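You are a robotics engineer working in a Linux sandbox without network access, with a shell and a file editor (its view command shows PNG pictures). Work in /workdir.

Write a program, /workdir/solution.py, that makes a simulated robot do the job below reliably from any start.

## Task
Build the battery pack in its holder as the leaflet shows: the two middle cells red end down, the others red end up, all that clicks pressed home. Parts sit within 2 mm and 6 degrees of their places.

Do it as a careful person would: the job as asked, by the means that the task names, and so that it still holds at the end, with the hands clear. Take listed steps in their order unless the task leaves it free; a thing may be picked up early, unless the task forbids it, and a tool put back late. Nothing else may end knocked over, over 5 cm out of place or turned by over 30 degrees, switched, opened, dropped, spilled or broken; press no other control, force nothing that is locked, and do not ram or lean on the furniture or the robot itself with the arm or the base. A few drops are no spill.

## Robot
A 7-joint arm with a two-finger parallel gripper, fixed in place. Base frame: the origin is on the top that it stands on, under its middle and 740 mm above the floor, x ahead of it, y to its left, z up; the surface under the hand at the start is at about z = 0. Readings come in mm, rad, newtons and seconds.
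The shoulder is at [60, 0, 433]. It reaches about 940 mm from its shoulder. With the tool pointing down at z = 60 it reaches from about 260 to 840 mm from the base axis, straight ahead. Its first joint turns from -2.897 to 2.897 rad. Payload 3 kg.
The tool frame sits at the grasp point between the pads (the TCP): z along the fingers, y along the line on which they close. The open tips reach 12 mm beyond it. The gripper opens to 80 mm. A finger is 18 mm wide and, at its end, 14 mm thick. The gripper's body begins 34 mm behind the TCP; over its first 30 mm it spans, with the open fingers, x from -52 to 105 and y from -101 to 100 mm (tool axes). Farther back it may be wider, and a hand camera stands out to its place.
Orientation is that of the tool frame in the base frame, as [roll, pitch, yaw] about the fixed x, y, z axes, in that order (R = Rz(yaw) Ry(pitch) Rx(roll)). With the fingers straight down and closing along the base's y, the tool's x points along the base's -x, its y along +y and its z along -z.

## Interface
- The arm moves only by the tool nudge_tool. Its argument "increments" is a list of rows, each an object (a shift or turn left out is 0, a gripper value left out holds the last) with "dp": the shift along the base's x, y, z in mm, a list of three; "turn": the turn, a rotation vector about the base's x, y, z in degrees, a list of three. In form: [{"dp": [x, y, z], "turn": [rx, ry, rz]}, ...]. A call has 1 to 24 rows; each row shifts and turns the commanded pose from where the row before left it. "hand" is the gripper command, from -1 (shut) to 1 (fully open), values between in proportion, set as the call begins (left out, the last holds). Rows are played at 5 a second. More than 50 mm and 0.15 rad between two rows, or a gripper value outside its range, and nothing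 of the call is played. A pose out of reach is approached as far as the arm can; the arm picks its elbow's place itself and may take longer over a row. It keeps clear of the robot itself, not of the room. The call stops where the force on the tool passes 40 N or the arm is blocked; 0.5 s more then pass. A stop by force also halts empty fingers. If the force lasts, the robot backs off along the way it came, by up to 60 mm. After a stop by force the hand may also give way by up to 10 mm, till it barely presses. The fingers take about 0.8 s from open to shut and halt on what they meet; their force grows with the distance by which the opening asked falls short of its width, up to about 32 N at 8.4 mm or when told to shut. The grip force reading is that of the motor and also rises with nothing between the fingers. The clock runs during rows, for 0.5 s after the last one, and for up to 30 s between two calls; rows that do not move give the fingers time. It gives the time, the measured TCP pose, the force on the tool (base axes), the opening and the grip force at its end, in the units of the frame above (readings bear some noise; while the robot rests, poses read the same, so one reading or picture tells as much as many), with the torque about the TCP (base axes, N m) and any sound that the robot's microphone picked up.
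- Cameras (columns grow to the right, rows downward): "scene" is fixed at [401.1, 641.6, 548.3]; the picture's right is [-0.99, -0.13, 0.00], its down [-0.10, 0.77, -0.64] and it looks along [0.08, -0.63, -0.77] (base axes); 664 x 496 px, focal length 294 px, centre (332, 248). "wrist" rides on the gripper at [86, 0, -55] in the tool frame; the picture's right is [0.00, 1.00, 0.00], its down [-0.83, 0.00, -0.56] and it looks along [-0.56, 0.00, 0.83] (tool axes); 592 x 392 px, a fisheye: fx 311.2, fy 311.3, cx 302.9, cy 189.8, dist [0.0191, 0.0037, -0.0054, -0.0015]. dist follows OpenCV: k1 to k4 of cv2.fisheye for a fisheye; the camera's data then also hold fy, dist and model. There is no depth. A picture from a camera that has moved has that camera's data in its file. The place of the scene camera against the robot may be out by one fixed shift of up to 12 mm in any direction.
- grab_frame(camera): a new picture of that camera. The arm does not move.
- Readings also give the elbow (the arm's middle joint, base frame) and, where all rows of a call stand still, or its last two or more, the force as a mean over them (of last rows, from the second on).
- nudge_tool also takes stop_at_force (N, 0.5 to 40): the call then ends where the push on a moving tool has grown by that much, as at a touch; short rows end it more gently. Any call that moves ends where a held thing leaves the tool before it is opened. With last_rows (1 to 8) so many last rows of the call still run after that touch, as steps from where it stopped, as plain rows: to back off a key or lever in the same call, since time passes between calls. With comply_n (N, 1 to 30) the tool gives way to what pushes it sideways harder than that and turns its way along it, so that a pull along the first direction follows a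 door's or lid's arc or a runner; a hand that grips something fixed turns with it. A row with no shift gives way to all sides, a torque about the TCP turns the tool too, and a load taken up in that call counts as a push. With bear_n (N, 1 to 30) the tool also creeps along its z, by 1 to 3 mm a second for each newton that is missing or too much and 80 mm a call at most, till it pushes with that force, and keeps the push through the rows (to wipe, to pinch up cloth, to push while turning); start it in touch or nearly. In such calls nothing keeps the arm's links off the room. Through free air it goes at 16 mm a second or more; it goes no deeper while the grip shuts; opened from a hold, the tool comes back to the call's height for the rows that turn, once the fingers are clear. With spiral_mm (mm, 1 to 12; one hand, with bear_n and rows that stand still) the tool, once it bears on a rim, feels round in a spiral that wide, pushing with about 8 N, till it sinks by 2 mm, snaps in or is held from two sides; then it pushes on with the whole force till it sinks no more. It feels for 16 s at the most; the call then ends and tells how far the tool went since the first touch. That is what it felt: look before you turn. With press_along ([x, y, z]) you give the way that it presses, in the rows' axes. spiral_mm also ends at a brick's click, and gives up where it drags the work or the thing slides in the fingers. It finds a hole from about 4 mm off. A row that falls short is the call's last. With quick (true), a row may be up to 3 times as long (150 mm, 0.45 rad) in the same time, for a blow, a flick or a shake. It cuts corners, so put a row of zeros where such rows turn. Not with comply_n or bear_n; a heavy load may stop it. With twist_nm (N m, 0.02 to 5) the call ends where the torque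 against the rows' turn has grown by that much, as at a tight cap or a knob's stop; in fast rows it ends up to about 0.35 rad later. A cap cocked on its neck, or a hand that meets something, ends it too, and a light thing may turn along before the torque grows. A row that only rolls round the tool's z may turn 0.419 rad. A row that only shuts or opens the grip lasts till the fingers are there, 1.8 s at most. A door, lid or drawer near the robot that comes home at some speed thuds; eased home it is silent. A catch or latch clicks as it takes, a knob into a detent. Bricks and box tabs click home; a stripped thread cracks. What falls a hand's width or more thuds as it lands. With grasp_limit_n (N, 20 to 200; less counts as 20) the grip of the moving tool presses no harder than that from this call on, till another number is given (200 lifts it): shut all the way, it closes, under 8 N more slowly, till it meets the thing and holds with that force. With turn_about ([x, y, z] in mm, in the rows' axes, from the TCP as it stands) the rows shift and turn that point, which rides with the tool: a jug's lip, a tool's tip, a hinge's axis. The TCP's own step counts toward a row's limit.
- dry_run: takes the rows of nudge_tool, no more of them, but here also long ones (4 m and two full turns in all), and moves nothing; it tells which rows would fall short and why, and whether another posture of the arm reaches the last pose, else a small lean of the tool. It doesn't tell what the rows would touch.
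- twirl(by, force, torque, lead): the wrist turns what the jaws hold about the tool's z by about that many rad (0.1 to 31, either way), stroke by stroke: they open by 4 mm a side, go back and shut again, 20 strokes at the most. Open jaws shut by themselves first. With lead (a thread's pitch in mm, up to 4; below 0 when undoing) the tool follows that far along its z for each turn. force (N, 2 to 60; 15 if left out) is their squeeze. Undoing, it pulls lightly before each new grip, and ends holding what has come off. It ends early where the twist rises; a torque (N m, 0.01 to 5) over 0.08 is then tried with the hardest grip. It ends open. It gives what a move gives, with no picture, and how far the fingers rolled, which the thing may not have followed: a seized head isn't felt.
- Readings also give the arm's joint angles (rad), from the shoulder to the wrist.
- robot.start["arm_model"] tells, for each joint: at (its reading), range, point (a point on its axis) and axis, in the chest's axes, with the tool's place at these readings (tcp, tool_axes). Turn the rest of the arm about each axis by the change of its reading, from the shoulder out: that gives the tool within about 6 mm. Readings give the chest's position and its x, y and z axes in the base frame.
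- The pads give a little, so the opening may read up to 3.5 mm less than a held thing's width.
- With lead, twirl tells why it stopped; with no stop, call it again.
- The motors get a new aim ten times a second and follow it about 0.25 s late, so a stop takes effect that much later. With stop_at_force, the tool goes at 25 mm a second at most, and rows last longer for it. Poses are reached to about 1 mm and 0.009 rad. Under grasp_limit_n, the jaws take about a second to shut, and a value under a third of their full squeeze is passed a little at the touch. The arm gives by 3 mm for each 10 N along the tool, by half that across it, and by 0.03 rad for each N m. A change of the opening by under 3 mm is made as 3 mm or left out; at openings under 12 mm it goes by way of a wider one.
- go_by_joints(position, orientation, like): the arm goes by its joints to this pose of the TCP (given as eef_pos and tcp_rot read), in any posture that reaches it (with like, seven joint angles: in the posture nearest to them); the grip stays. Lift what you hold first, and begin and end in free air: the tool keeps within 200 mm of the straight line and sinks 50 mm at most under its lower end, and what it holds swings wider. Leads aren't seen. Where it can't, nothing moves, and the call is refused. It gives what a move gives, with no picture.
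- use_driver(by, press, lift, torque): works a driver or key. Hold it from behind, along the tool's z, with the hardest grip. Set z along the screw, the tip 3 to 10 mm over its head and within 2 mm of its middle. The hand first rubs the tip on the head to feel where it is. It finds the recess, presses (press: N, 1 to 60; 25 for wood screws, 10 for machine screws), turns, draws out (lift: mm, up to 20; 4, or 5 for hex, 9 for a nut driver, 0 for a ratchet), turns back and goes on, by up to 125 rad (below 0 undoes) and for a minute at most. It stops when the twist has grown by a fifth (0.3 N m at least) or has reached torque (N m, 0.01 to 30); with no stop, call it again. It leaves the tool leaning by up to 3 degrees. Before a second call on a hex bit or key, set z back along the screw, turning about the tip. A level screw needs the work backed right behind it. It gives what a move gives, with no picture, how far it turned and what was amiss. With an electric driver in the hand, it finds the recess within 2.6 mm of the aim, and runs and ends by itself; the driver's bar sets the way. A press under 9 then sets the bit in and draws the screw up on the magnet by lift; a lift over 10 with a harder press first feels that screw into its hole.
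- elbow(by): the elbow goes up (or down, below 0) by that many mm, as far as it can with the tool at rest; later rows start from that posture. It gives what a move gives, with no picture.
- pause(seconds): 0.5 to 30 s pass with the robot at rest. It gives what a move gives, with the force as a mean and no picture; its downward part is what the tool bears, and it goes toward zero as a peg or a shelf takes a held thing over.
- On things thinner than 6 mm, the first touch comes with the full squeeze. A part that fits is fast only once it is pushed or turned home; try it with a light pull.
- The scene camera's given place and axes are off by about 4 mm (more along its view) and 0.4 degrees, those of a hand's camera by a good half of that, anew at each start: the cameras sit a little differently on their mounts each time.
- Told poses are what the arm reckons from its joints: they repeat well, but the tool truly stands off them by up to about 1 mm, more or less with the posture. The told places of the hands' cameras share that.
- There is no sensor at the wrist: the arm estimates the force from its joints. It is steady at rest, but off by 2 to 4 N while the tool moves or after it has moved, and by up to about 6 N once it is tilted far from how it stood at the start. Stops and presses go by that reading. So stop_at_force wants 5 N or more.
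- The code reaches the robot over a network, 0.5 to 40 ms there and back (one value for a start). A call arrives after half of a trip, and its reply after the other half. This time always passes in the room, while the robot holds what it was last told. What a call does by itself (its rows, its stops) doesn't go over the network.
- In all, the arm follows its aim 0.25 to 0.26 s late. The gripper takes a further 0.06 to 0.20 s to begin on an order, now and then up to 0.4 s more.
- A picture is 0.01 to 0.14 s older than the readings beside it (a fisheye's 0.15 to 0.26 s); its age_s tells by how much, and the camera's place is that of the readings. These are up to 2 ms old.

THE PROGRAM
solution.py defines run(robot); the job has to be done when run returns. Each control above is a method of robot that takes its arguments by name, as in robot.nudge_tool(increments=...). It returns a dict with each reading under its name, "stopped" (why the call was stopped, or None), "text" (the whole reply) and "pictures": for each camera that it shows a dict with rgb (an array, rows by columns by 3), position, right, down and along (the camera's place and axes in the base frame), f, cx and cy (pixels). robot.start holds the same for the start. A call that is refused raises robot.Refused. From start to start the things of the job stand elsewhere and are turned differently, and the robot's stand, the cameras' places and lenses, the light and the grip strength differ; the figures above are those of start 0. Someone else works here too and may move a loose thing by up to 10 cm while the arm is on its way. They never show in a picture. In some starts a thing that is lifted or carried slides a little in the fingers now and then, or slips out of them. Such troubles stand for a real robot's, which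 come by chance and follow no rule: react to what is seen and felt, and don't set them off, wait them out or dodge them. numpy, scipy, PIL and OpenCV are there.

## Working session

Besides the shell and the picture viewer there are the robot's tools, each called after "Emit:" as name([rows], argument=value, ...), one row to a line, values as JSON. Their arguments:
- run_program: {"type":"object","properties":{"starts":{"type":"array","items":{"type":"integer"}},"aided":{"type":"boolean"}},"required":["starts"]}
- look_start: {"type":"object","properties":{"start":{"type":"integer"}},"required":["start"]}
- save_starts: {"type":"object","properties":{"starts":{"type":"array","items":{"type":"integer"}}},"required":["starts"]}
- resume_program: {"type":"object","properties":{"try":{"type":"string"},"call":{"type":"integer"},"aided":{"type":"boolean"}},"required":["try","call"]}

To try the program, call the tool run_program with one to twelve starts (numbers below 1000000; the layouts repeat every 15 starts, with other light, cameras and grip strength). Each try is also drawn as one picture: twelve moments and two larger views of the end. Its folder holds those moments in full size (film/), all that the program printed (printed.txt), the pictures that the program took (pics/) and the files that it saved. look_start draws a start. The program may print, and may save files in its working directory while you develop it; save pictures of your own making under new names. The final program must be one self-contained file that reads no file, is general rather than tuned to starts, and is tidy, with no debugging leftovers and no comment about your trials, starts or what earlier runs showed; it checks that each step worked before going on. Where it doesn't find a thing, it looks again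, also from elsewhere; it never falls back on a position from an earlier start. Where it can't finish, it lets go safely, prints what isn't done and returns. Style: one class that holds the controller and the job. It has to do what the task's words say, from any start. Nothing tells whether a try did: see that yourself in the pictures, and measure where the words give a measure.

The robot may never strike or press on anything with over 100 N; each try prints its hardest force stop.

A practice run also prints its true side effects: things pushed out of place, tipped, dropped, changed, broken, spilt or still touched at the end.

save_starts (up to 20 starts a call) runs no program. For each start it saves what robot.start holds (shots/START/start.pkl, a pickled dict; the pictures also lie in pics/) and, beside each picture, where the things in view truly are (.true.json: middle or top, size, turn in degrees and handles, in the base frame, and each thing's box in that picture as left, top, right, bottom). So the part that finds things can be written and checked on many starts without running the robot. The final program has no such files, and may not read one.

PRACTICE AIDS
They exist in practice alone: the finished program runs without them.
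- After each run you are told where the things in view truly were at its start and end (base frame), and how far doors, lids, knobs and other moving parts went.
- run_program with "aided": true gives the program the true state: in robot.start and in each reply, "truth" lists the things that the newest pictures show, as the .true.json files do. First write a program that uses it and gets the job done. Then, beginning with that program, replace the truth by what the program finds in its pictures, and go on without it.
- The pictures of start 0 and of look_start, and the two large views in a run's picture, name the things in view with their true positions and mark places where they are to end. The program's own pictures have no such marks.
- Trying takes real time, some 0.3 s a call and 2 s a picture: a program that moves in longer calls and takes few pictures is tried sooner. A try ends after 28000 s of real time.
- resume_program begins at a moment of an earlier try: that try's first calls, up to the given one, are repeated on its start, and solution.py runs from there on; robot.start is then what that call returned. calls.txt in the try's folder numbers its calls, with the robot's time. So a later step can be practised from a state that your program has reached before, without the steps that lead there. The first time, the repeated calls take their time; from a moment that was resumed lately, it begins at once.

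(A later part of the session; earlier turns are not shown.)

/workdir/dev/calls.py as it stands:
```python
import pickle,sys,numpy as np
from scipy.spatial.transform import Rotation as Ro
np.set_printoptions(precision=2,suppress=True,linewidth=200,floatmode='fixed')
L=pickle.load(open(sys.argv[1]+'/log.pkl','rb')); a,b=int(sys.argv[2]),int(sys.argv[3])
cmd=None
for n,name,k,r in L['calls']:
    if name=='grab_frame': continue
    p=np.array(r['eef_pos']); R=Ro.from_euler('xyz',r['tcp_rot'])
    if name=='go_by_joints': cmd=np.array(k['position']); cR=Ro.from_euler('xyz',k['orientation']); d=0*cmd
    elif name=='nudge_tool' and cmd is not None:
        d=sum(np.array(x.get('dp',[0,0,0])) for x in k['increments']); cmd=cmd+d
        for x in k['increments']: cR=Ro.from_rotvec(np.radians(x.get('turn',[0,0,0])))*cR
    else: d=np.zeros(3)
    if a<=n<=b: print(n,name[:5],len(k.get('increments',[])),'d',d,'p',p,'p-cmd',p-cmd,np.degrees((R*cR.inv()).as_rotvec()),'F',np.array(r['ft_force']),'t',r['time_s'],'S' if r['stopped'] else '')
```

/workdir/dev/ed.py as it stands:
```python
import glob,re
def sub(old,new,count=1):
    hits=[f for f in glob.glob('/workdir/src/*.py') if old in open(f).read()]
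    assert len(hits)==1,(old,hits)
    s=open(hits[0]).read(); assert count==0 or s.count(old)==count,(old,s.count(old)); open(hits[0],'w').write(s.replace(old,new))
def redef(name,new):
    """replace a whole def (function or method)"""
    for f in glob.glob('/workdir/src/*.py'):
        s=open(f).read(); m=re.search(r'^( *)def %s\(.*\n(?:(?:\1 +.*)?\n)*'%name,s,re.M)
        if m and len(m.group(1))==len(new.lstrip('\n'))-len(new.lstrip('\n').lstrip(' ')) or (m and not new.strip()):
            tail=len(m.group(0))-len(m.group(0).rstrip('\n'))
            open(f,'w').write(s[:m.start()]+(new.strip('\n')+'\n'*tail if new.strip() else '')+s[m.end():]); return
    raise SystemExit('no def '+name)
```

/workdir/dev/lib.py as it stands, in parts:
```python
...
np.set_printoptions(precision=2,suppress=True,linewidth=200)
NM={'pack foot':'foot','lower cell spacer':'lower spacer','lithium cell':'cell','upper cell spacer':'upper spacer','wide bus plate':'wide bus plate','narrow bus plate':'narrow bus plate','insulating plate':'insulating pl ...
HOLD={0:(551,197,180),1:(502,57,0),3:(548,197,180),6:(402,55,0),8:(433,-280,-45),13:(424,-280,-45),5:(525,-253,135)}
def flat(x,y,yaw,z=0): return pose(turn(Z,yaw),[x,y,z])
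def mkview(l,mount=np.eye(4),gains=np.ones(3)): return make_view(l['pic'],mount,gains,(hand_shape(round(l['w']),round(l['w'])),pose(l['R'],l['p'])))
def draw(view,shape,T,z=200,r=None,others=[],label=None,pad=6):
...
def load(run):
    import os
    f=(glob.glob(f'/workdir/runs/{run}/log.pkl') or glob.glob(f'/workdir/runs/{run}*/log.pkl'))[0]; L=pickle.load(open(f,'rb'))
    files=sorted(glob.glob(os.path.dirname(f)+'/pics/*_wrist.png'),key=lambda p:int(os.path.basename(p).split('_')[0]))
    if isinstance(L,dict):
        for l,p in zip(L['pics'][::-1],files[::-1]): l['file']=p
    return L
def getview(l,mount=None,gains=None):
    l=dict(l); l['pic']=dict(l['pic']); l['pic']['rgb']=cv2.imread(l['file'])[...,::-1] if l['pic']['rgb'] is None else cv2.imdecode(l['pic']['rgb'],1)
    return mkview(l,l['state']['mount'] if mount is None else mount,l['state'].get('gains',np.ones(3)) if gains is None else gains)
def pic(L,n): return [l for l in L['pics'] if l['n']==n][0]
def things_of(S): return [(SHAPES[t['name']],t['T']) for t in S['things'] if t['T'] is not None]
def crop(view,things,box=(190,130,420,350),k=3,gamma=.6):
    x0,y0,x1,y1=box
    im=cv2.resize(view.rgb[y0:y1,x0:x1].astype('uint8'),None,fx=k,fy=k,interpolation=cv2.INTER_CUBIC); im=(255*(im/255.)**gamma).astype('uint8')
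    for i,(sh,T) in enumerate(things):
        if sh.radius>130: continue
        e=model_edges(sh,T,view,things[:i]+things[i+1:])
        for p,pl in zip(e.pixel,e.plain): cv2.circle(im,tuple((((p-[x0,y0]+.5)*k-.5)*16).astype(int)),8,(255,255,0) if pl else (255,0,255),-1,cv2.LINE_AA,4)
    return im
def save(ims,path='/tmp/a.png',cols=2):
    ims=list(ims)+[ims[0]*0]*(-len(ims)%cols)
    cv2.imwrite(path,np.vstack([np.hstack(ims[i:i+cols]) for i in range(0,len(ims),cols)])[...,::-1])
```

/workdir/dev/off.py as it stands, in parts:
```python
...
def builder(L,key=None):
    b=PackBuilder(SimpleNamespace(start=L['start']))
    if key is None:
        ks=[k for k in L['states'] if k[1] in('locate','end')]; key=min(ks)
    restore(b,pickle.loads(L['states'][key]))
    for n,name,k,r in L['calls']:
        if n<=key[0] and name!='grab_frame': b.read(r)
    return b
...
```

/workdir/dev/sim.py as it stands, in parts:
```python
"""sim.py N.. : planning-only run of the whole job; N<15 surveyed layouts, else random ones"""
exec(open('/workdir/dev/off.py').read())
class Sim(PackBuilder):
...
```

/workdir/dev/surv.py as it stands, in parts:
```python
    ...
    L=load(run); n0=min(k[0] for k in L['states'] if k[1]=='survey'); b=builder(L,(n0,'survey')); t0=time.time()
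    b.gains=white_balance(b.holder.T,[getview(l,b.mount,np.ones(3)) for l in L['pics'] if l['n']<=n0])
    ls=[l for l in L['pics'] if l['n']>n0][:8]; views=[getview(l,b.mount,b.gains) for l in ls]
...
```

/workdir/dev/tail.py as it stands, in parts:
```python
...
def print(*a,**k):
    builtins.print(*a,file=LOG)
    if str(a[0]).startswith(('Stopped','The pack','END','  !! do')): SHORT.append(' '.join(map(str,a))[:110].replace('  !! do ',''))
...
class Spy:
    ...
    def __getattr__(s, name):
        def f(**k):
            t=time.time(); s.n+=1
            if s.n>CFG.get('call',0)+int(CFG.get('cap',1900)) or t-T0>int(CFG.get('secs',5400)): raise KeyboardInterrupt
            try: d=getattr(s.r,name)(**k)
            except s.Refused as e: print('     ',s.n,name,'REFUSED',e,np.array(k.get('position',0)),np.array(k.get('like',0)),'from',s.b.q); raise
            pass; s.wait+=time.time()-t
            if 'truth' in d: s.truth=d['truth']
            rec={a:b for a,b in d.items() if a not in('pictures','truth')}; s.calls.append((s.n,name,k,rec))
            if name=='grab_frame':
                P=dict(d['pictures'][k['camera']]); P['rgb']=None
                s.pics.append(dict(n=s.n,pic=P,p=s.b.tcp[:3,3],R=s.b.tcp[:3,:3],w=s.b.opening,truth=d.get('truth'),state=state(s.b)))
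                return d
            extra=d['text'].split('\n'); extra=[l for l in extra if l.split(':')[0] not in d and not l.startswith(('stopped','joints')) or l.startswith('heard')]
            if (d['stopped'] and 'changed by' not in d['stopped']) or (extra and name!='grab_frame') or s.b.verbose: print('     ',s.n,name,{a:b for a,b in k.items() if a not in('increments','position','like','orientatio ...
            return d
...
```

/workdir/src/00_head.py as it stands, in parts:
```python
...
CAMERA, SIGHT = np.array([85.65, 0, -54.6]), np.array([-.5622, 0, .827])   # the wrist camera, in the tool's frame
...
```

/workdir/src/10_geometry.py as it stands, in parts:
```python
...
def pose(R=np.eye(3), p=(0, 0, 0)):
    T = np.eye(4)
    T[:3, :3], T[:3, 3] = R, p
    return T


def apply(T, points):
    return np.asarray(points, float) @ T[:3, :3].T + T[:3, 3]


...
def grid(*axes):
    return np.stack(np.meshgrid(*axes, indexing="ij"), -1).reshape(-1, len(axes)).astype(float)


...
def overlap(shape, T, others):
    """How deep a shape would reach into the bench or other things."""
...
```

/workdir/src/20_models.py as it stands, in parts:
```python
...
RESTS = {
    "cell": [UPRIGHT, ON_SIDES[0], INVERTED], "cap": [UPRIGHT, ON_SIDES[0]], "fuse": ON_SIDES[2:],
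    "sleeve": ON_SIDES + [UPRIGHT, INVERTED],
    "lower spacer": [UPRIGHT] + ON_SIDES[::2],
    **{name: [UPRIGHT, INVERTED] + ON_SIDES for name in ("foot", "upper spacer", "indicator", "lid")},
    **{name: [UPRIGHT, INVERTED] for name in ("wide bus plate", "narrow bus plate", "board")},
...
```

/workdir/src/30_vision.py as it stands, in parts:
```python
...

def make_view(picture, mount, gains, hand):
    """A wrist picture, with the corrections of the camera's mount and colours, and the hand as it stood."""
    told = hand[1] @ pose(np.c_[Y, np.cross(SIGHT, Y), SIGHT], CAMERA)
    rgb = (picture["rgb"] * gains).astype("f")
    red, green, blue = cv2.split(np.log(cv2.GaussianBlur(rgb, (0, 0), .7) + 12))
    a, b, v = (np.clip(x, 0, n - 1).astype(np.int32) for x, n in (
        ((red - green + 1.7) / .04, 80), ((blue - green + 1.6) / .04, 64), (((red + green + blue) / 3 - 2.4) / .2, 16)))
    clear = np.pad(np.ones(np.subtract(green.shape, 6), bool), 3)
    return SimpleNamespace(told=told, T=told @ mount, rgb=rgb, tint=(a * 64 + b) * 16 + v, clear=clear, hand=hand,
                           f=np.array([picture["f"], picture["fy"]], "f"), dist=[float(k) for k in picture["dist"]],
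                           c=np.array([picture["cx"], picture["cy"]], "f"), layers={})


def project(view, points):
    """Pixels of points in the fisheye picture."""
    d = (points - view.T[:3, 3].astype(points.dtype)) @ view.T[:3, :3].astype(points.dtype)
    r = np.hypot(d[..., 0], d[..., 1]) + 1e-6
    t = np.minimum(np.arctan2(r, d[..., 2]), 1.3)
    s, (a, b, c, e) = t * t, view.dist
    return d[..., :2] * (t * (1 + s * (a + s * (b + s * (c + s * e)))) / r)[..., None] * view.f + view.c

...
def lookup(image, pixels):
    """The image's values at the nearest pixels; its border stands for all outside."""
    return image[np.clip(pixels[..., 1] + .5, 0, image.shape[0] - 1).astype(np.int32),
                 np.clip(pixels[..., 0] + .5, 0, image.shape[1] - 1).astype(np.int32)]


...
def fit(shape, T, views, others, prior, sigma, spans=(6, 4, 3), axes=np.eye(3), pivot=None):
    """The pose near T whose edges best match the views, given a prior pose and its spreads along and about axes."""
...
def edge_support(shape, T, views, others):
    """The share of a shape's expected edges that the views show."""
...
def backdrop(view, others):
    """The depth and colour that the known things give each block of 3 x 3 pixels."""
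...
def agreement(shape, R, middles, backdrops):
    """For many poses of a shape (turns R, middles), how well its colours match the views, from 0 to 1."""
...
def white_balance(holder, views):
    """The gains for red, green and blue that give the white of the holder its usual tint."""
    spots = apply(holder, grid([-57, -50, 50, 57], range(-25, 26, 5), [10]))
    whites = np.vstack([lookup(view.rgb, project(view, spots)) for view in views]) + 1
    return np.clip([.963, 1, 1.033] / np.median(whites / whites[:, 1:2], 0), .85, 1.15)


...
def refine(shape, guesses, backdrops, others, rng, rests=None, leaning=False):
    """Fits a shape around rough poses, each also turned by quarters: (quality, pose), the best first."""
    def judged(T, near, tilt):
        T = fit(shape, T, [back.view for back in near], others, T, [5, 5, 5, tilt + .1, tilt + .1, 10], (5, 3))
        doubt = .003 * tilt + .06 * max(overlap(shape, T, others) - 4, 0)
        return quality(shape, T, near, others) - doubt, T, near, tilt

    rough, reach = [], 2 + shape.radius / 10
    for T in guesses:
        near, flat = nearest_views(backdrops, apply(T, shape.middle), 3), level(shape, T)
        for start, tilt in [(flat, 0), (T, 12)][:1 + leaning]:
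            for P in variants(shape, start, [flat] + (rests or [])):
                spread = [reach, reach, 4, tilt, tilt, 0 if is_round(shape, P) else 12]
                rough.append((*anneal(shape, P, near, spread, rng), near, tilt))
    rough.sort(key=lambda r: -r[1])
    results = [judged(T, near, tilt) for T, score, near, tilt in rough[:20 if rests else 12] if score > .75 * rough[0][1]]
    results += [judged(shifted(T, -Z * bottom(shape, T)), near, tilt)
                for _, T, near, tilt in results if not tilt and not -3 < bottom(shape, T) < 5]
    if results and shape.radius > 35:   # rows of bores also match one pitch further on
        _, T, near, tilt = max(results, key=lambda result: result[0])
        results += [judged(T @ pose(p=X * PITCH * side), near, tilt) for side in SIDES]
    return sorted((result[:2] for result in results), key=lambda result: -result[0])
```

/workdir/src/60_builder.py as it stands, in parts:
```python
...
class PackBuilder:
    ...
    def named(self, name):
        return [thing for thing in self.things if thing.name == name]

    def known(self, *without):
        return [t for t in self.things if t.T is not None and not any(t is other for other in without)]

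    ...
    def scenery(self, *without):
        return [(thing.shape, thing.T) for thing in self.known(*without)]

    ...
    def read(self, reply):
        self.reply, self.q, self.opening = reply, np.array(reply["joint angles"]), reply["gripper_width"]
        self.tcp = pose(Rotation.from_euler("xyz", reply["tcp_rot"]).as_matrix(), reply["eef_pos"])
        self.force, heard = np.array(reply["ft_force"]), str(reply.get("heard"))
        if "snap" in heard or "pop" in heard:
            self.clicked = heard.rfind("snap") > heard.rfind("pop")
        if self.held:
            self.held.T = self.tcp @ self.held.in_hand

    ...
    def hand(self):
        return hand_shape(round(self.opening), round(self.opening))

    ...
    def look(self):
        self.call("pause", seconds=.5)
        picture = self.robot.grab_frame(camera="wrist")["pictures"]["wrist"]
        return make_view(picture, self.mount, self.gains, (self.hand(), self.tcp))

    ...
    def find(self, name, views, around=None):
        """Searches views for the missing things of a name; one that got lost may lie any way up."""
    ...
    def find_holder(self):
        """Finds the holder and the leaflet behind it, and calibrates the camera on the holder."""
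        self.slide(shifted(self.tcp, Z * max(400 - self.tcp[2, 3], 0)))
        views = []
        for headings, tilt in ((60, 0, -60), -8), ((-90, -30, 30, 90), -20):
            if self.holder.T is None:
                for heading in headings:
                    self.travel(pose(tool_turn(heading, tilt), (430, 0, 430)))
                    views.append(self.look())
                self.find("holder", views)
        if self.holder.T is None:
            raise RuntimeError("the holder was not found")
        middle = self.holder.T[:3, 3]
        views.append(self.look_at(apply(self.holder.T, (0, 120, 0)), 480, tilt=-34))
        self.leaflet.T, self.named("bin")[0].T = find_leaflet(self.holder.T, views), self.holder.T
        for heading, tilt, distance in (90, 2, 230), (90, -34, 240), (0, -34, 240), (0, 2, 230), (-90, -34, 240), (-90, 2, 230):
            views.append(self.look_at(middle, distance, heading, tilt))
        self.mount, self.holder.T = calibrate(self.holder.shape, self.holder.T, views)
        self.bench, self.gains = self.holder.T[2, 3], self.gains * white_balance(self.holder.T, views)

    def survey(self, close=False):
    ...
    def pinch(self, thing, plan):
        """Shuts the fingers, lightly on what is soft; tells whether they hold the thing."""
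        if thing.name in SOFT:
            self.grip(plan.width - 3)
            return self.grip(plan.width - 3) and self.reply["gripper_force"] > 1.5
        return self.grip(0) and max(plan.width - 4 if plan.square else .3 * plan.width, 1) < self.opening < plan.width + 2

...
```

```bash
cd /workdir && cat > /tmp/t.py <<'E'
exec(open('/workdir/dev/off.py').read())
L=load('028_start56'); ns=[l['n'] for l in L['pics']]; print([n for n in ns if 150<n<275])
ims=[]
for key in [k for k in sorted(L['states']) if k[1]=='search' and 190<k[0]<700][:4]:
    b=builder(L,key); t=b.named('lower spacer')[0]
    vs=[getview(l) for l in L['pics'] if l['n']<=key[0]][-2:]; others=b.scenery(t); B=[backdrop(v,others) for v in vs]
    res=refine(t.shape,[t.T],B,others,b.rng,RESTS[t.name],True)
    for q,T in res[:2]:
        print(key,'%.2f'%q,apply(T,t.shape.middle).round(1),T[2,:3],'col %.2f edge %.2f overlap %.1f'%(agreement(t.shape,T[None,:3,:3],apply(T,t.shape.middle)[None],B)[0],edge_support(t.shape,T,vs,others),overlap(t.shape,T,others)))
    if len(ims)<4: ims+=[crop(v,[(t.shape,res[0][1])]+others[:0],(190,90,420,290),2.6) for v in vs]
save(ims)
E
timeout 300 python /tmp/t.py
```

```text
[154, 157, 161, 164, 169, 172, 176, 179, 182, 185, 189, 192, 195, 198, 202, 205, 210, 213, 217, 221, 224, 227, 231, 234, 237, 240, 244, 247, 251, 254, 258, 261, 264, 267, 272]
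(192, 'search') 0.34 [ 522.3 -247.7   42.2] [ 0.05 -0.93 -0.37] col 0.74 edge 0.50 overlap 3.6
(192, 'search') 0.31 [ 528.7 -248.8   29.2] [-0. -0.  1.] col 0.70 edge 0.44 overlap 1.7
(234, 'search') 0.32 [ 522.1 -248.1   42.5] [-0.   -0.92 -0.39] col 0.73 edge 0.49 overlap 2.9
(234, 'search') 0.29 [ 533.6 -239.5   26.3] [-0. -1.  0.] col 0.75 edge 0.40 overlap 4.1
(275, 'search') 0.32 [ 529.2 -248.5   28.6] [-0. -0.  1.] col 0.70 edge 0.46 overlap 2.3
(275, 'search') 0.32 [ 521.6 -247.6   41.9] [ 0.09 -0.92 -0.39] col 0.74 edge 0.48 overlap 3.1
(318, 'search') 0.38 [ 218.5 -166.9   12.6] [-0.  0.  1.] col 0.82 edge 0.46 overlap 1.9
(318, 'search') 0.38 [ 219.5 -170.8   13.7] [ 0. -0.  1.] col 0.81 edge 0.47 overlap 2.6
```

View /tmp/a.png

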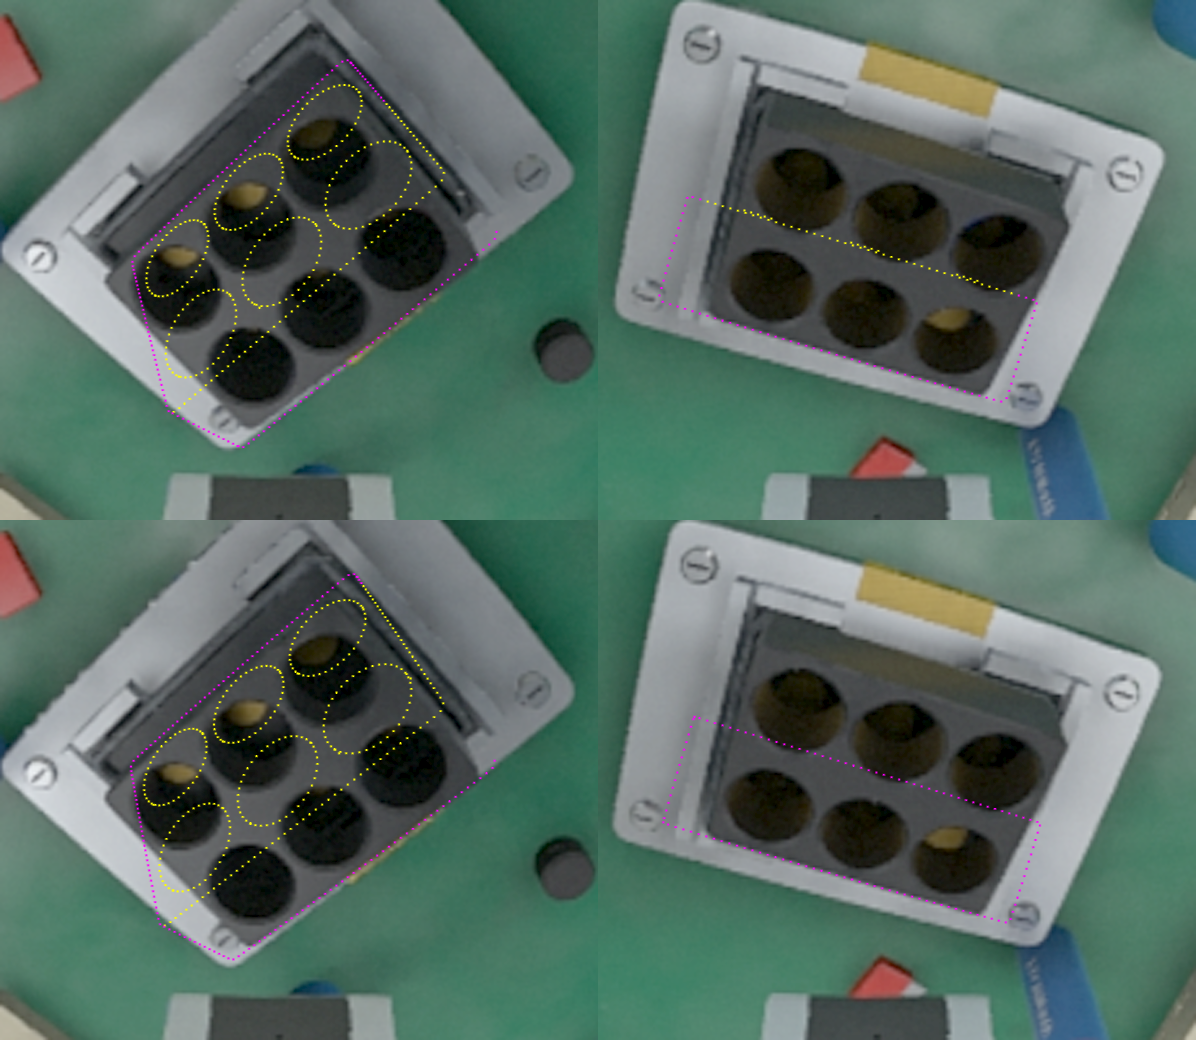

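```bash
cd /workdir && cat > /tmp/t.py <<'E'
exec(open('/workdir/dev/off.py').read())
L=load('028_start56')
for key in [k for k in sorted(L['states']) if k[1]=='search' and 190<k[0]<900][:8]:
    b=builder(L,key); t=b.named('lower spacer')[0]
    vs=[getview(l) for l in L['pics'] if l['n']<=key[0]][-2:]; others=b.scenery(t); B=[backdrop(v,others) for v in vs]
    for spans in (5,3),(9,5,3):
        T=fit(t.shape,t.T,vs,others,t.T,[5,5,5,12,12,10],spans)
        print(key[0],apply(T,t.shape.middle).round(1),T[2,:3],'col %.2f edge %.2f overlap %.1f'%(agreement(t.shape,T[None,:3,:3],apply(T,t.shape.middle)[None],B)[0],edge_support(t.shape,T,vs,others),overlap(t.shape,T,others)))
L=load('028_start57'); print([l['n'] for l in L['pics']][:12])
save([crop(getview(l),[],(0,0,592,392),1,.8) for l in L['pics'][:7] if True][2:6])
E
timeout 300 python /tmp/t.py; grep -h "inspect@" runs/028_start*/log.txt | wc -l; for s in 46 47 48 49 50 51 52 53 55; do awk '/=== do 1 /{c++} c>=1' runs/028_start$s/log.txt | grep -m1 inspect@ | cut -c1-30; done
```

```text
192 [ 530.5 -248.4   27.4] [0.  0.1 1. ] col 0.71 edge 0.69 overlap 3.6
192 [ 530.5 -248.4   27.4] [0.  0.1 1. ] col 0.71 edge 0.69 overlap 3.6
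234 [ 530.6 -248.2   27.6] [0.   0.1  0.99] col 0.71 edge 0.68 overlap 3.5
234 [ 530.6 -248.2   27.6] [0.   0.1  0.99] col 0.71 edge 0.68 overlap 3.5
275 [ 530.5 -248.1   27.4] [-0.    0.1   0.99] col 0.71 edge 0.70 overlap 3.6
275 [ 530.5 -248.1   27.4] [-0.    0.1   0.99] col 0.71 edge 0.70 overlap 3.6
318 [ 219.3 -170.6   14.5] [ 0.02 -0.    1.  ] col 0.79 edge 0.41 overlap 2.7
318 [ 219.6 -170.9   13.8] [ 0.02 -0.    1.  ] col 0.81 edge 0.48 overlap 2.9
417 [ 225.7 -168.1   21.2] [0.03 0.01 1.  ] col 0.76 edge 0.31 overlap 1.0
417 [ 220.6 -168.5   16.6] [-0.01  0.18  0.98] col 0.76 edge 0.35 overlap 2.9
542 [ 530.6 -248.2   27.6] [0.   0.11 0.99] col 0.70 edge 0.67 overlap 3.5
542 [ 530.6 -248.2   27.6] [0.   0.11 0.99] col 0.70 edge 0.67 overlap 3.5
584 [ 220.9 -168.6   16.8] [-0.02 -0.03  1.  ] col 0.78 edge 0.43 overlap 2.6
584 [ 219.6 -170.2   14.8] [-0.11 -0.08  0.99] col 0.75 edge 0.42 overlap 3.7
628 [ 530.3 -248.2   27.7] [-0.  -0.1  1. ] col 0.71 edge 0.69 overlap 3.4
628 [ 530.3 -248.2   27.7] [-0.  -0.1  1. ] col 0.71 edge 0.69 overlap 3.4
[4, 7, 10, 13, 16, 19, 22, 27, 30, 33, 36, 39]
166
    inspect@162 q 0.58 [ 0.7  
    inspect@193 q 0.53 [ 0.5 -
    inspect@221 q 0.52 [-0.4  
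    inspect@131 q 0.48 [ 0.4 -
    inspect@257 q 0.54 [-0.4 -
    inspect@186 q 0.49 [-0.3  
    inspect@250 q 0.54 [-0.2 -
    inspect@176 q 0.60 [ 0.5  
    inspect@133 q 0.49 [ 0.5 -
```

View /tmp/a.png

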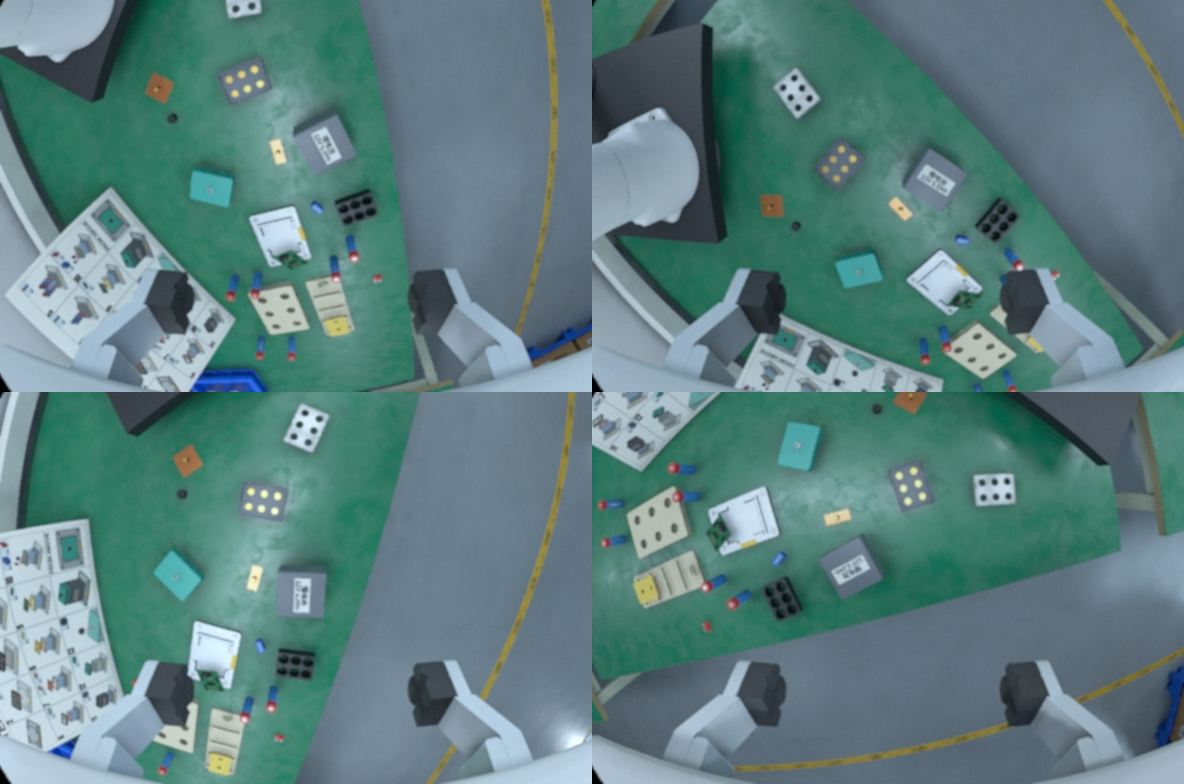

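```bash
cd /workdir && cat > /tmp/t.py <<'E'
exec(open('/workdir/dev/off.py').read())
import os
for d in sorted(glob.glob('/workdir/runs/025_*')+glob.glob('/workdir/runs/028_*')):
    r=os.path.basename(d); L=load(r); ims=[cv2.imread(l['file'])[...,::-1].astype(float) for l in L['pics'][:3]]
    out=[]
    for box in ((383,391,200,400),(330,350,60,100)):
        w=np.median(np.vstack([im[box[0]:box[1],box[2]:box[3]].reshape(-1,3) for im in ims]),0); out.append('%s %.0f'%(np.round([.963,1,1.033]/(w/w[1]),3)[::2].tolist(),w[1]))
    px=np.vstack([im.reshape(-1,3) for im in ims]); m=px.min(1); br=px[m>np.percentile(m,98)]; w=np.median(br/br[:,1:2],0)
    print(r,np.round(L['end']['gains'],3)[::2].tolist(),out,np.round([.963,1,1.033]/w,3)[::2].tolist(),br[:,1].mean().round())
E
timeout 500 python /tmp/t.py
```

```text
025_start30 [0.957, 1.066] ['[0.981, 1.104] 109', '[0.983, 1.068] 151'] [0.94, 1.124] 209.0
025_start33 [0.952, 1.023] ['[0.918, 1.146] 81', '[0.954, 1.043] 107'] [0.931, 1.085] 174.0
025_start36 [1.028, 0.996] ['[1.086, 1.012] 97', '[1.182, 1.087] 100'] [1.021, 1.003] 206.0
025_start38 [0.958, 1.019] ['[0.936, 1.039] 175', '[1.033, 1.04] 148'] [0.933, 1.074] 215.0
025_start39 [1.015, 0.991] ['[1.112, 0.989] 67', '[1.038, 1.024] 111'] [0.997, 1.04] 163.0
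025_start43 [0.985, 0.997] ['[0.97, 1.019] 141', '[1.033, 1.01] 133'] [0.958, 1.059] 202.0
028_start46 [1.034, 1.029] ['[1.182, 1.066] 97', '[1.137, 1.033] 111'] [1.0, 1.033] 236.0
028_start47 [1.031, 1.004] ['[1.036, 1.052] 113', '[1.057, 1.01] 157'] [1.011, 1.033] 244.0
028_start48 [1.015, 0.975] ['[1.028, 1.033] 111', '[1.035, 0.985] 143'] [0.989, 1.033] 215.0
028_start49 [0.958, 1.033] ['[0.948, 1.105] 92', '[0.933, 1.061] 154'] [0.943, 1.089] 193.0
028_start50 [0.991, 1.002] ['[1.105, 1.02] 78', '[0.999, 1.024] 111'] [0.981, 1.033] 174.0
028_start51 [0.971, 1.033] ['[1.008, 1.134] 90', '[1.047, 1.071] 112'] [0.963, 1.042] 214.0
028_start52 [1.026, 1.007] ['[1.028, 1.103] 110', '[1.062, 1.011] 140'] [1.007, 1.069] 214.0
028_start53 [1.006, 0.965] ['[0.991, 0.993] 176', '[1.082, 1.002] 164'] [0.976, 1.024] 226.0
028_start55 [0.906, 1.087] ['[0.892, 1.123] 163', '[1.037, 1.213] 155'] [0.886, 1.151] 223.0
028_start56 [0.981, 0.989] ['[1.082, 0.997] 82', '[1.0, 1.01] 134'] [0.963, 1.049] 194.0
028_start57 [1.0, 1.0] ['[1.238, 0.911] 90', '[1.142, 0.935] 153'] [1.091, 0.975] 210.0
```

```bash
cd /workdir && cat > /tmp/e.py <<'E'
exec(open('/workdir/dev/ed.py').read())
redef('make_view','''
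def make_view(picture, mount, gains, hand):
    """A wrist picture, with the corrections of the camera's mount and colours, and the hand as it stood."""
    told = hand[1] @ pose(np.c_[Y, np.cross(SIGHT, Y), SIGHT], CAMERA)
    clear = np.pad(np.ones(np.subtract(picture["rgb"].shape[:2], 6), bool), 3)
    view = SimpleNamespace(told=told, T=told @ mount, rgb=picture["rgb"], clear=clear, hand=hand, layers={},
                           f=np.array([picture["f"], picture["fy"]], "f"), dist=[float(k) for k in picture["dist"]],
                           c=np.array([picture["cx"], picture["cy"]], "f"))
    recolour(view, gains)
    return view


def recolour(view, gains):
    """Scales a view's red, green and blue, and finds each pixel's tint."""
    view.rgb = (view.rgb * gains).astype("f")
    red, green, blue = cv2.split(np.log(cv2.GaussianBlur(view.rgb, (0, 0), .7) + 12))
    a, b, v = (np.clip(x, 0, n - 1).astype(np.int32) for x, n in (
        ((red - green + 1.7) / .04, 80), ((blue - green + 1.6) / .04, 64), (((red + green + blue) / 3 - 2.4) / .2, 16)))
    view.tint = (a * 64 + b) * 16 + v
''')
redef('white_balance','')
sub('''                    views.append(self.look())
                self.find("holder", views)
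''','''                    views.append(self.look())
                self.balance(views)
                self.find("holder", views)
''')
sub('''        self.bench, self.gains = self.holder.T[2, 3], self.gains * white_balance(self.holder.T, views)
''','''        self.bench = self.holder.T[2, 3]
        self.balance(views)

    def balance(self, views):
        """Takes the colour cast out of these and all later views, by the holder's white or else by what is brightest."""
        if self.holder.T is None:
            pixels = np.vstack([view.rgb.reshape(-1, 3) for view in views])
            whites, usual = pixels[pixels.min(1) >= np.percentile(pixels.min(1), 98)], [.983, 1, .984]
        else:
            spots = apply(self.holder.T, grid([-57, -50, 50, 57], range(-25, 26, 5), [10]))
            whites, usual = np.vstack([lookup(view.rgb, project(view, spots)) for view in views]), [.963, 1, 1.033]
        gains = np.clip(usual / np.median((whites + 1) / (whites[:, 1:2] + 1), 0), .8, 1.25)
        self.gains = self.gains * gains
        for view in views:
            recolour(view, gains)
''')
sub('''    rough.sort(key=lambda r: -r[1])
    results = [judged(T, near, tilt) for T, score, near, tilt in rough[:20 if rests else 12] if score > .75 * rough[0][1]]
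''','''    rough.sort(key=lambda r: -r[1])
    results += [judged(T, near, tilt) for T, score, near, tilt in rough[:20 if rests else 12] if score > .75 * rough[0][1]]
''')
sub('''    rough, reach = [], 2 + shape.radius / 10
''','''    rough, results, reach = [], [], 2 + shape.radius / 10
''')
sub('''        for start, tilt in [(flat, 0), (T, 12)][:1 + leaning]:
''','''        for start, tilt in [(flat, 0), (T, 12)][:1 + leaning]:
            if len(guesses) == 1:
                results.append(judged(start, near, tilt))
''')
E
python /tmp/e.py; cat dev/surv.py; grep -B8 -m1 "cap has moved" runs/028_start49/log.txt | cut -c1-150; grep -B5 -A3 "cap has moved" runs/028_start52/log.txt | grep -E "pick|hold" | cut -c1-150; grep -B6 -A8 "179 go_by" runs/028_start55/log.txt | cut -c1-170; timeout 60 python dev/calls.py runs/028_start55 172 184 | cut -c1-150
```

```text
"""surv.py RUN.. | i.. : redo the first survey offline and compare with truth"""
exec(open('/workdir/dev/off.py').read())
NM['dust cap']='cap'; NM['cell board']='rack'; NM['parts board']='tray'
for a in sys.argv[1:]:
    run=ALL[int(a)] if a.isdigit() and len(a)<3 else a
    L=load(run); n0=min(k[0] for k in L['states'] if k[1]=='survey'); b=builder(L,(n0,'survey')); t0=time.time()
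    b.gains=white_balance(b.holder.T,[getview(l,b.mount,np.ones(3)) for l in L['pics'] if l['n']<=n0])
    ls=[l for l in L['pics'] if l['n']>n0][:8]; views=[getview(l,b.mount,b.gains) for l in ls]
    truth=[t for l in ls for t in l['truth'] or []]
    for name in dict.fromkeys(SEARCH_ORDER): b.find(name,views)
    out=[]
    for t in b.things[4:]:
        if t.T is None: out.append('%s:MISSING'%t.name); continue
        c=apply(t.T,t.shape.middle); others=b.scenery(t); q=quality(t.shape,t.T,nearest_views([backdrop(v,others) for v in views],c,3),others)
        tr=[u for u in truth if NM.get(u['name'],u['name'])==t.name]; d=min([norm(c-u['centre']) for u in tr],default=0)
        if q<LEAST.get(t.name,.4)+.12 or d>4 or t.name=='board': out.append('%s:%.2f%s'%(t.name,q,' OFF %.0f'%d if d>4 else ''))
    print(run,'%.0fs'%(time.time()-t0),b.gains,' | '.join(out),flush=True)
    hold@1075 still 0.61 [-0.1 -0.7 -0. ] [ 0. -0.  0.] | slid 0.89 [-2.1  0.2  1.5] [ -0.1 -10.7  -0.2] | true  SLID
  locate@1079 cap c=[420.5 309.    5.2] up=[0. 0. 1.] yaw 28.0 
  plan_insertion@1086 w 16 gap 6 tcp(part) [-0. -0. 16.] tilt 0 cam -0 -> [550. 195. 117.] up [-0.  0.  1.] 
      1094 nudge_tool {'hand': np.float64(-0.6799999999999999)} [420.6 309.3  15.9] F [1.3 0.1 1.3] w 10.6 stopped in row 3: the held thing left th 
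  pick@1086 w 10.6 off [0.1 0.  0.3] [ 0.2 -0.2  0.1] 
    hold@1100 still 0.40 [ 0.3 -0.   0.2] [ 0. -0. -0.] | slid 0.57 [ 0.5 -0.1 -0.9] [-0.   9.2  0.1] | true  SLID
    base [ 0.1  0.2 -0.3] 0.6
    hold@1103 still 0.75 [-0.1  0.1 -0. ] [-0.  -0.1  0. ] | slid 0.82 [-1.4  0.2  1.1] [-0.2 -2.9 -0. ] | true  
  !! insert the cap has moved in the fingers
  pick@1100 w 10.3 off [-0.4 -0.   0.7] [-0.  -0.2 -0. ] 
    hold@1117 still 0.38 [-0.6  0.3 -0.4] [ 0. -0. -0.] | slid 0.51 [ 0.6  0.1 -0.6] [-0.  10.2 -0. ] | true  SLID
    hold@1120 still 0.67 [0.1 0.3 0.1] [-0.  -0.1  0. ] | slid 0.67 [-0.5  0.3  0.6] [-0.  -2.1 -0. ] | true  
    hold@1125 still 0.76 [-0.1 -0.  -0. ] [-0.  0.  0.] | slid 0.80 [-1.1 -0.2  0.7] [-0.1 -1.3  0. ] | true  
  pick@1138 w 10.6 off [0.  0.  0.6] [ 0.1  0.1 -0.2] 
    hold@1155 still 0.37 [0.  0.2 0. ] [-0. -0.  0.] | slid 0.49 [-0.1  0.  -2. ] [-0.  -2.7 -0. ] | true  SLID
    hold@1158 still 0.41 [ 0.5 -0.2  0.3] [ 0. -0. -0.] | slid 0.70 [-1.1 -0.6  2.5] [-0.1  4.9  0. ] | true  SLID
    hold@1163 still 0.64 [-0.2 -0.2 -0.1] [-0.1  0.2  0.1] | slid 0.84 [-0.9  0.1  0.2] [ 0.1  4.3 -0.1] | true  SLID
  plan_shift@139 w 18 gap 6 tcp(part) [ 0.   8.5 37.4] tilt 60 cam +60 -> [ 581. -123.    9.] up [0. 1. 0.] [5s]
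  pick@139 w 16.9 off [-0.3 -0.1  0.4] [-0.1 -0.1 -0.1] 
    hold@156 still 0.23 [-0.3 -0.  -0.2] [-0.  0. -0.] | slid 0.35 [-1.4 -0.2 -3.2] [-0.3  4.  -0.5] | true [-19.3   0.5  11.4] SLID
  locate@160 cell c=[ 571.5 -132.3    9.3] up=[0. 1. 0.] yaw -8.0 truth d=[ 0.5 -0.3  0.3] yaw -8.0 tilt 90 
  plan_shift@168 w 18 gap 6 tcp(part) [ 0.  10.7 32.5] tilt 0 cam +0 -> [ 575. -173.    9.] up [0. 1. 0.] [5s]
  pick@168 w 16.6 off [ 0.2 -0.   0.2] [ 0.2 -0.1 -0.1] 
      179 go_by_joints {} [ 565.  -141.    48.7] F [ 1.2  0.9 -0.4] w 16.6 the force on the tool passed its limit a 
  !! put_down the arm was stopped on its way: the force on the tool passed its limit at 40 N (the readings are from after the stop); the commanded pose is now the measure
  !! do the arm was stopped on its way: the force on the tool passed its limit at 40 N (the readings are from after the stop); the commanded pose is now the measured one
    hold@182 still 0.92 [-0.2 -0.1 -0.1] [-0.1  0.4  0.1] | slid 0.92 [-0.1 -0.1 -0.1] [0.  0.5 0.1] | true [0.8 0.3 0. ] 
=== do 2 cell call 187 t 287
  locate@187 cell c=[ 571.1 -132.6    9.3] up=[0. 1. 0.] yaw -7.6 truth d=[0.1 0.4 0.3] yaw -8.0 tilt 90 [7s]
  plan_shift@193 w 18 gap 6 tcp(part) [ 0.  10.7 32.5] tilt 0 cam +0 -> [ 557. -175.    9.] up [0. 1. 0.] [5s]
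  pick@193 w 16.6 off [-0.5  0.1  1.1] [ 0.1 -0.2  0.1] 
    hold@206 still 0.95 [ 0.1 -0.2 -0. ] [ 0.   0.3 -0.1] | slid 0.95 [ 0.2 -0.2 -0.1] [ 0.   0.4 -0.1] | true [ 0.6 -0.3  0.3] 
173 nudge 2 d [  0.23  -0.00 -29.84] p [ 571.60 -132.30   50.70] p-cmd [-0.20 -0.17  0.56] [-0.08  0.22 -0.11] F [ 0.30  0.60 -0.30] t 264.1 
174 nudge 6 d [ -0.01  -0.08 -25.00] p [ 571.30 -132.30   24.70] p-cmd [-0.49 -0.10 -0.44] [-0.08  0.22 -0.11] F [ 0.50 -0.70  1.20] t 265.8 
175 nudge 4 d [-0.00 -0.02 -5.00] p [ 571.30 -132.00   20.30] p-cmd [-0.49  0.22  0.16] [-0.08  0.22 -0.11] F [-0.30  0.10  0.40] t 267.1 
176 nudge 3 d [0 0 0] p [ 571.40 -132.00   20.30] p-cmd [-0.39  0.22  0.16] [-0.08  0.22 -0.11] F [0.10 0.00 0.60] t 268.6 
177 nudge 3 d [ 0.00  0.00 25.00] p [ 571.10 -132.00   44.90] p-cmd [-0.69  0.22 -0.24] [-0.08  0.22 -0.11] F [ 0.20  0.10 -0.30] t 269.8 
178 go_by 0 d [ 0.00 -0.00  0.00] p [ 567.00 -137.50   47.40] p-cmd [-0.32  0.19  0.00] [-0.07  0.05 -0.07] F [ 0.00 -1.00  0.30] t 272.3 
179 go_by 0 d [ 0.00 -0.00  0.00] p [ 565.00 -141.00   48.70] p-cmd [ 1.55  2.40 -1.18] [ 0.03 -0.53 42.76] F [ 1.20  0.90 -0.40] t 274.0 S
180 go_by 0 d [ 0.00 -0.00  0.00] p [ 571.40 -132.10   49.90] p-cmd [-0.39 -0.05 -0.40] [ 0.13  0.10 -0.29] F [ 0.70 -0.10 -0.20] t 277.3 
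181 pause 0 d [0.00 0.00 0.00] p [ 571.40 -132.10   50.90] p-cmd [-0.39 -0.05  0.60] [0.19 0.09 0.11] F [ 0.40 -0.20 -0.30] t 278.3 
183 nudge 6 d [ -0.14  -0.24 -25.12] p [ 571.40 -132.50   25.30] p-cmd [-0.25 -0.21  0.12] [-0.21  0.20 -0.02] F [ 0.00 -0.80 -0.90] t 280.2 
184 nudge 8 d [ 0.00  0.00 -7.00] p [ 571.20 -132.10   20.30] p-cmd [-0.45  0.19  2.12] [-0.32  0.21 -0.02] F [ 0.60 -0.30  1.50] t 282.5 S
```

```bash
cd /workdir && cat > /tmp/t.py <<'E'
exec(open('/workdir/dev/off.py').read())
L=load('028_start52')
print([(n,r['gripper_width'],r['gripper_force']) for n,name,k,r in L['calls'] if 1106<n<1130 and name!='grab_frame'])
L=load('028_start55'); b=builder(L,(168,'pick'))
for l in L['pics']:
    if 160<l['n']<195: tr=l['truth']
    if l['n']==182: print([(u['name'],u['centre']) for u in l['truth'] if norm(np.subtract(u['centre'],[565,-141,0]))<220])
print([(t.name,apply(t.T,t.shape.middle).round()) for t in b.known() if norm(apply(t.T,t.shape.middle)-[565,-141,0])<260])
for n,name,k,r in L['calls']:
    if 177<=n<=180: print(n,r['joint angles'],k.get('like') and np.round(k['like'],2),r['wrist_torque'],r['elbow'],r['time_s'])
save([crop(getview(pic(L,n)),things_of(pic(L,n)['state']),(0,0,592,392),1.2,.8) for n in (172,182)])
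E
timeout 300 python /tmp/t.py
```

```text
[(1108, 27.9, 0.0), (1109, 27.9, 0.0), (1110, 27.9, 0.1), (1111, 10.4, 31.2), (1112, 10.3, 31.2), (1113, 10.3, 31.0), (1114, 10.3, 30.6), (1115, 10.3, 30.9), (1116, 10.3, 31.0), (1118, 15.0, 13.6), (1119, 15.0, 13.5), (1121, 15.0, 13.4), (1122, 15.0, 13.7), (1123, 15.0, 13.3), (1124, 15.0, 13.7), (1126, 15.0, 13.2), (1127, 15.2, 13.1), (1128, 29.3, 0.0), (1129, 29.3, 0.0)]
[('pack foot', [428.0, -279.0, 16.0]), ('lower cell spacer', [428.0, -280.0, 26.0]), ('lithium cell', [365.0, -89.0, 37.0]), ('lithium cell', [571.0, -133.0, 40.0]), ('wide bus plate', [466.0, -175.0, 8.0]), ('dust cap', [527.0, -226.0, 6.0])]
[('holder', array([ 428., -279.,    8.])), ('leaflet', array([715.,  -2., 107.])), ('rack', array([ 351., -111.,    8.])), ('cell', array([ 336., -132.,   36.])), ('cell', array([365., -89.,  37.])), ('cell', array([ 572., -132.,    9.])), ('foot', array([ 428., -279.,   15.])), ('lower spacer', array([ 428., -279.,   26.])), ('wide bus plate', array([ 466., -175.,    9.])), ('narrow bus plate', array([ 600., -335.,   10.])), ('fuse', array([384., -10.,   3.])), ('cap', array([ 528., -226.,    5.]))]
177 [-0.255, 0.749, 0.0, 2.171, -0.026, 0.225, -1.662] None [0.08, -0.04, -0.19] [327.1, -69.2, 609.1] 269.8
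178 [-0.258, 0.738, -0.005, 2.185, 0.003, 0.22, -0.384] [-0.27  0.74  0.    2.18 -0.01  0.22 -0.38] [0.14, -0.04, -0.09] [323.9, -70.0, 611.0] 272.3
179 [-0.286, 0.733, 0.012, 2.194, 0.005, 0.211, 0.162] [-0.28  0.73  0.    2.2   0.01  0.22  0.9 ] [-0.04, 0.04, -0.02] [322.0, -76.0, 613.1] 274.0
180 [-0.264, 0.735, 0.007, 2.176, -0.033, 0.237, -1.655] [-0.25  0.73 -0.    2.18 -0.02  0.23 -1.67] [-0.03, 0.01, -0.12] [324.0, -71.1, 611.9] 277.3
```

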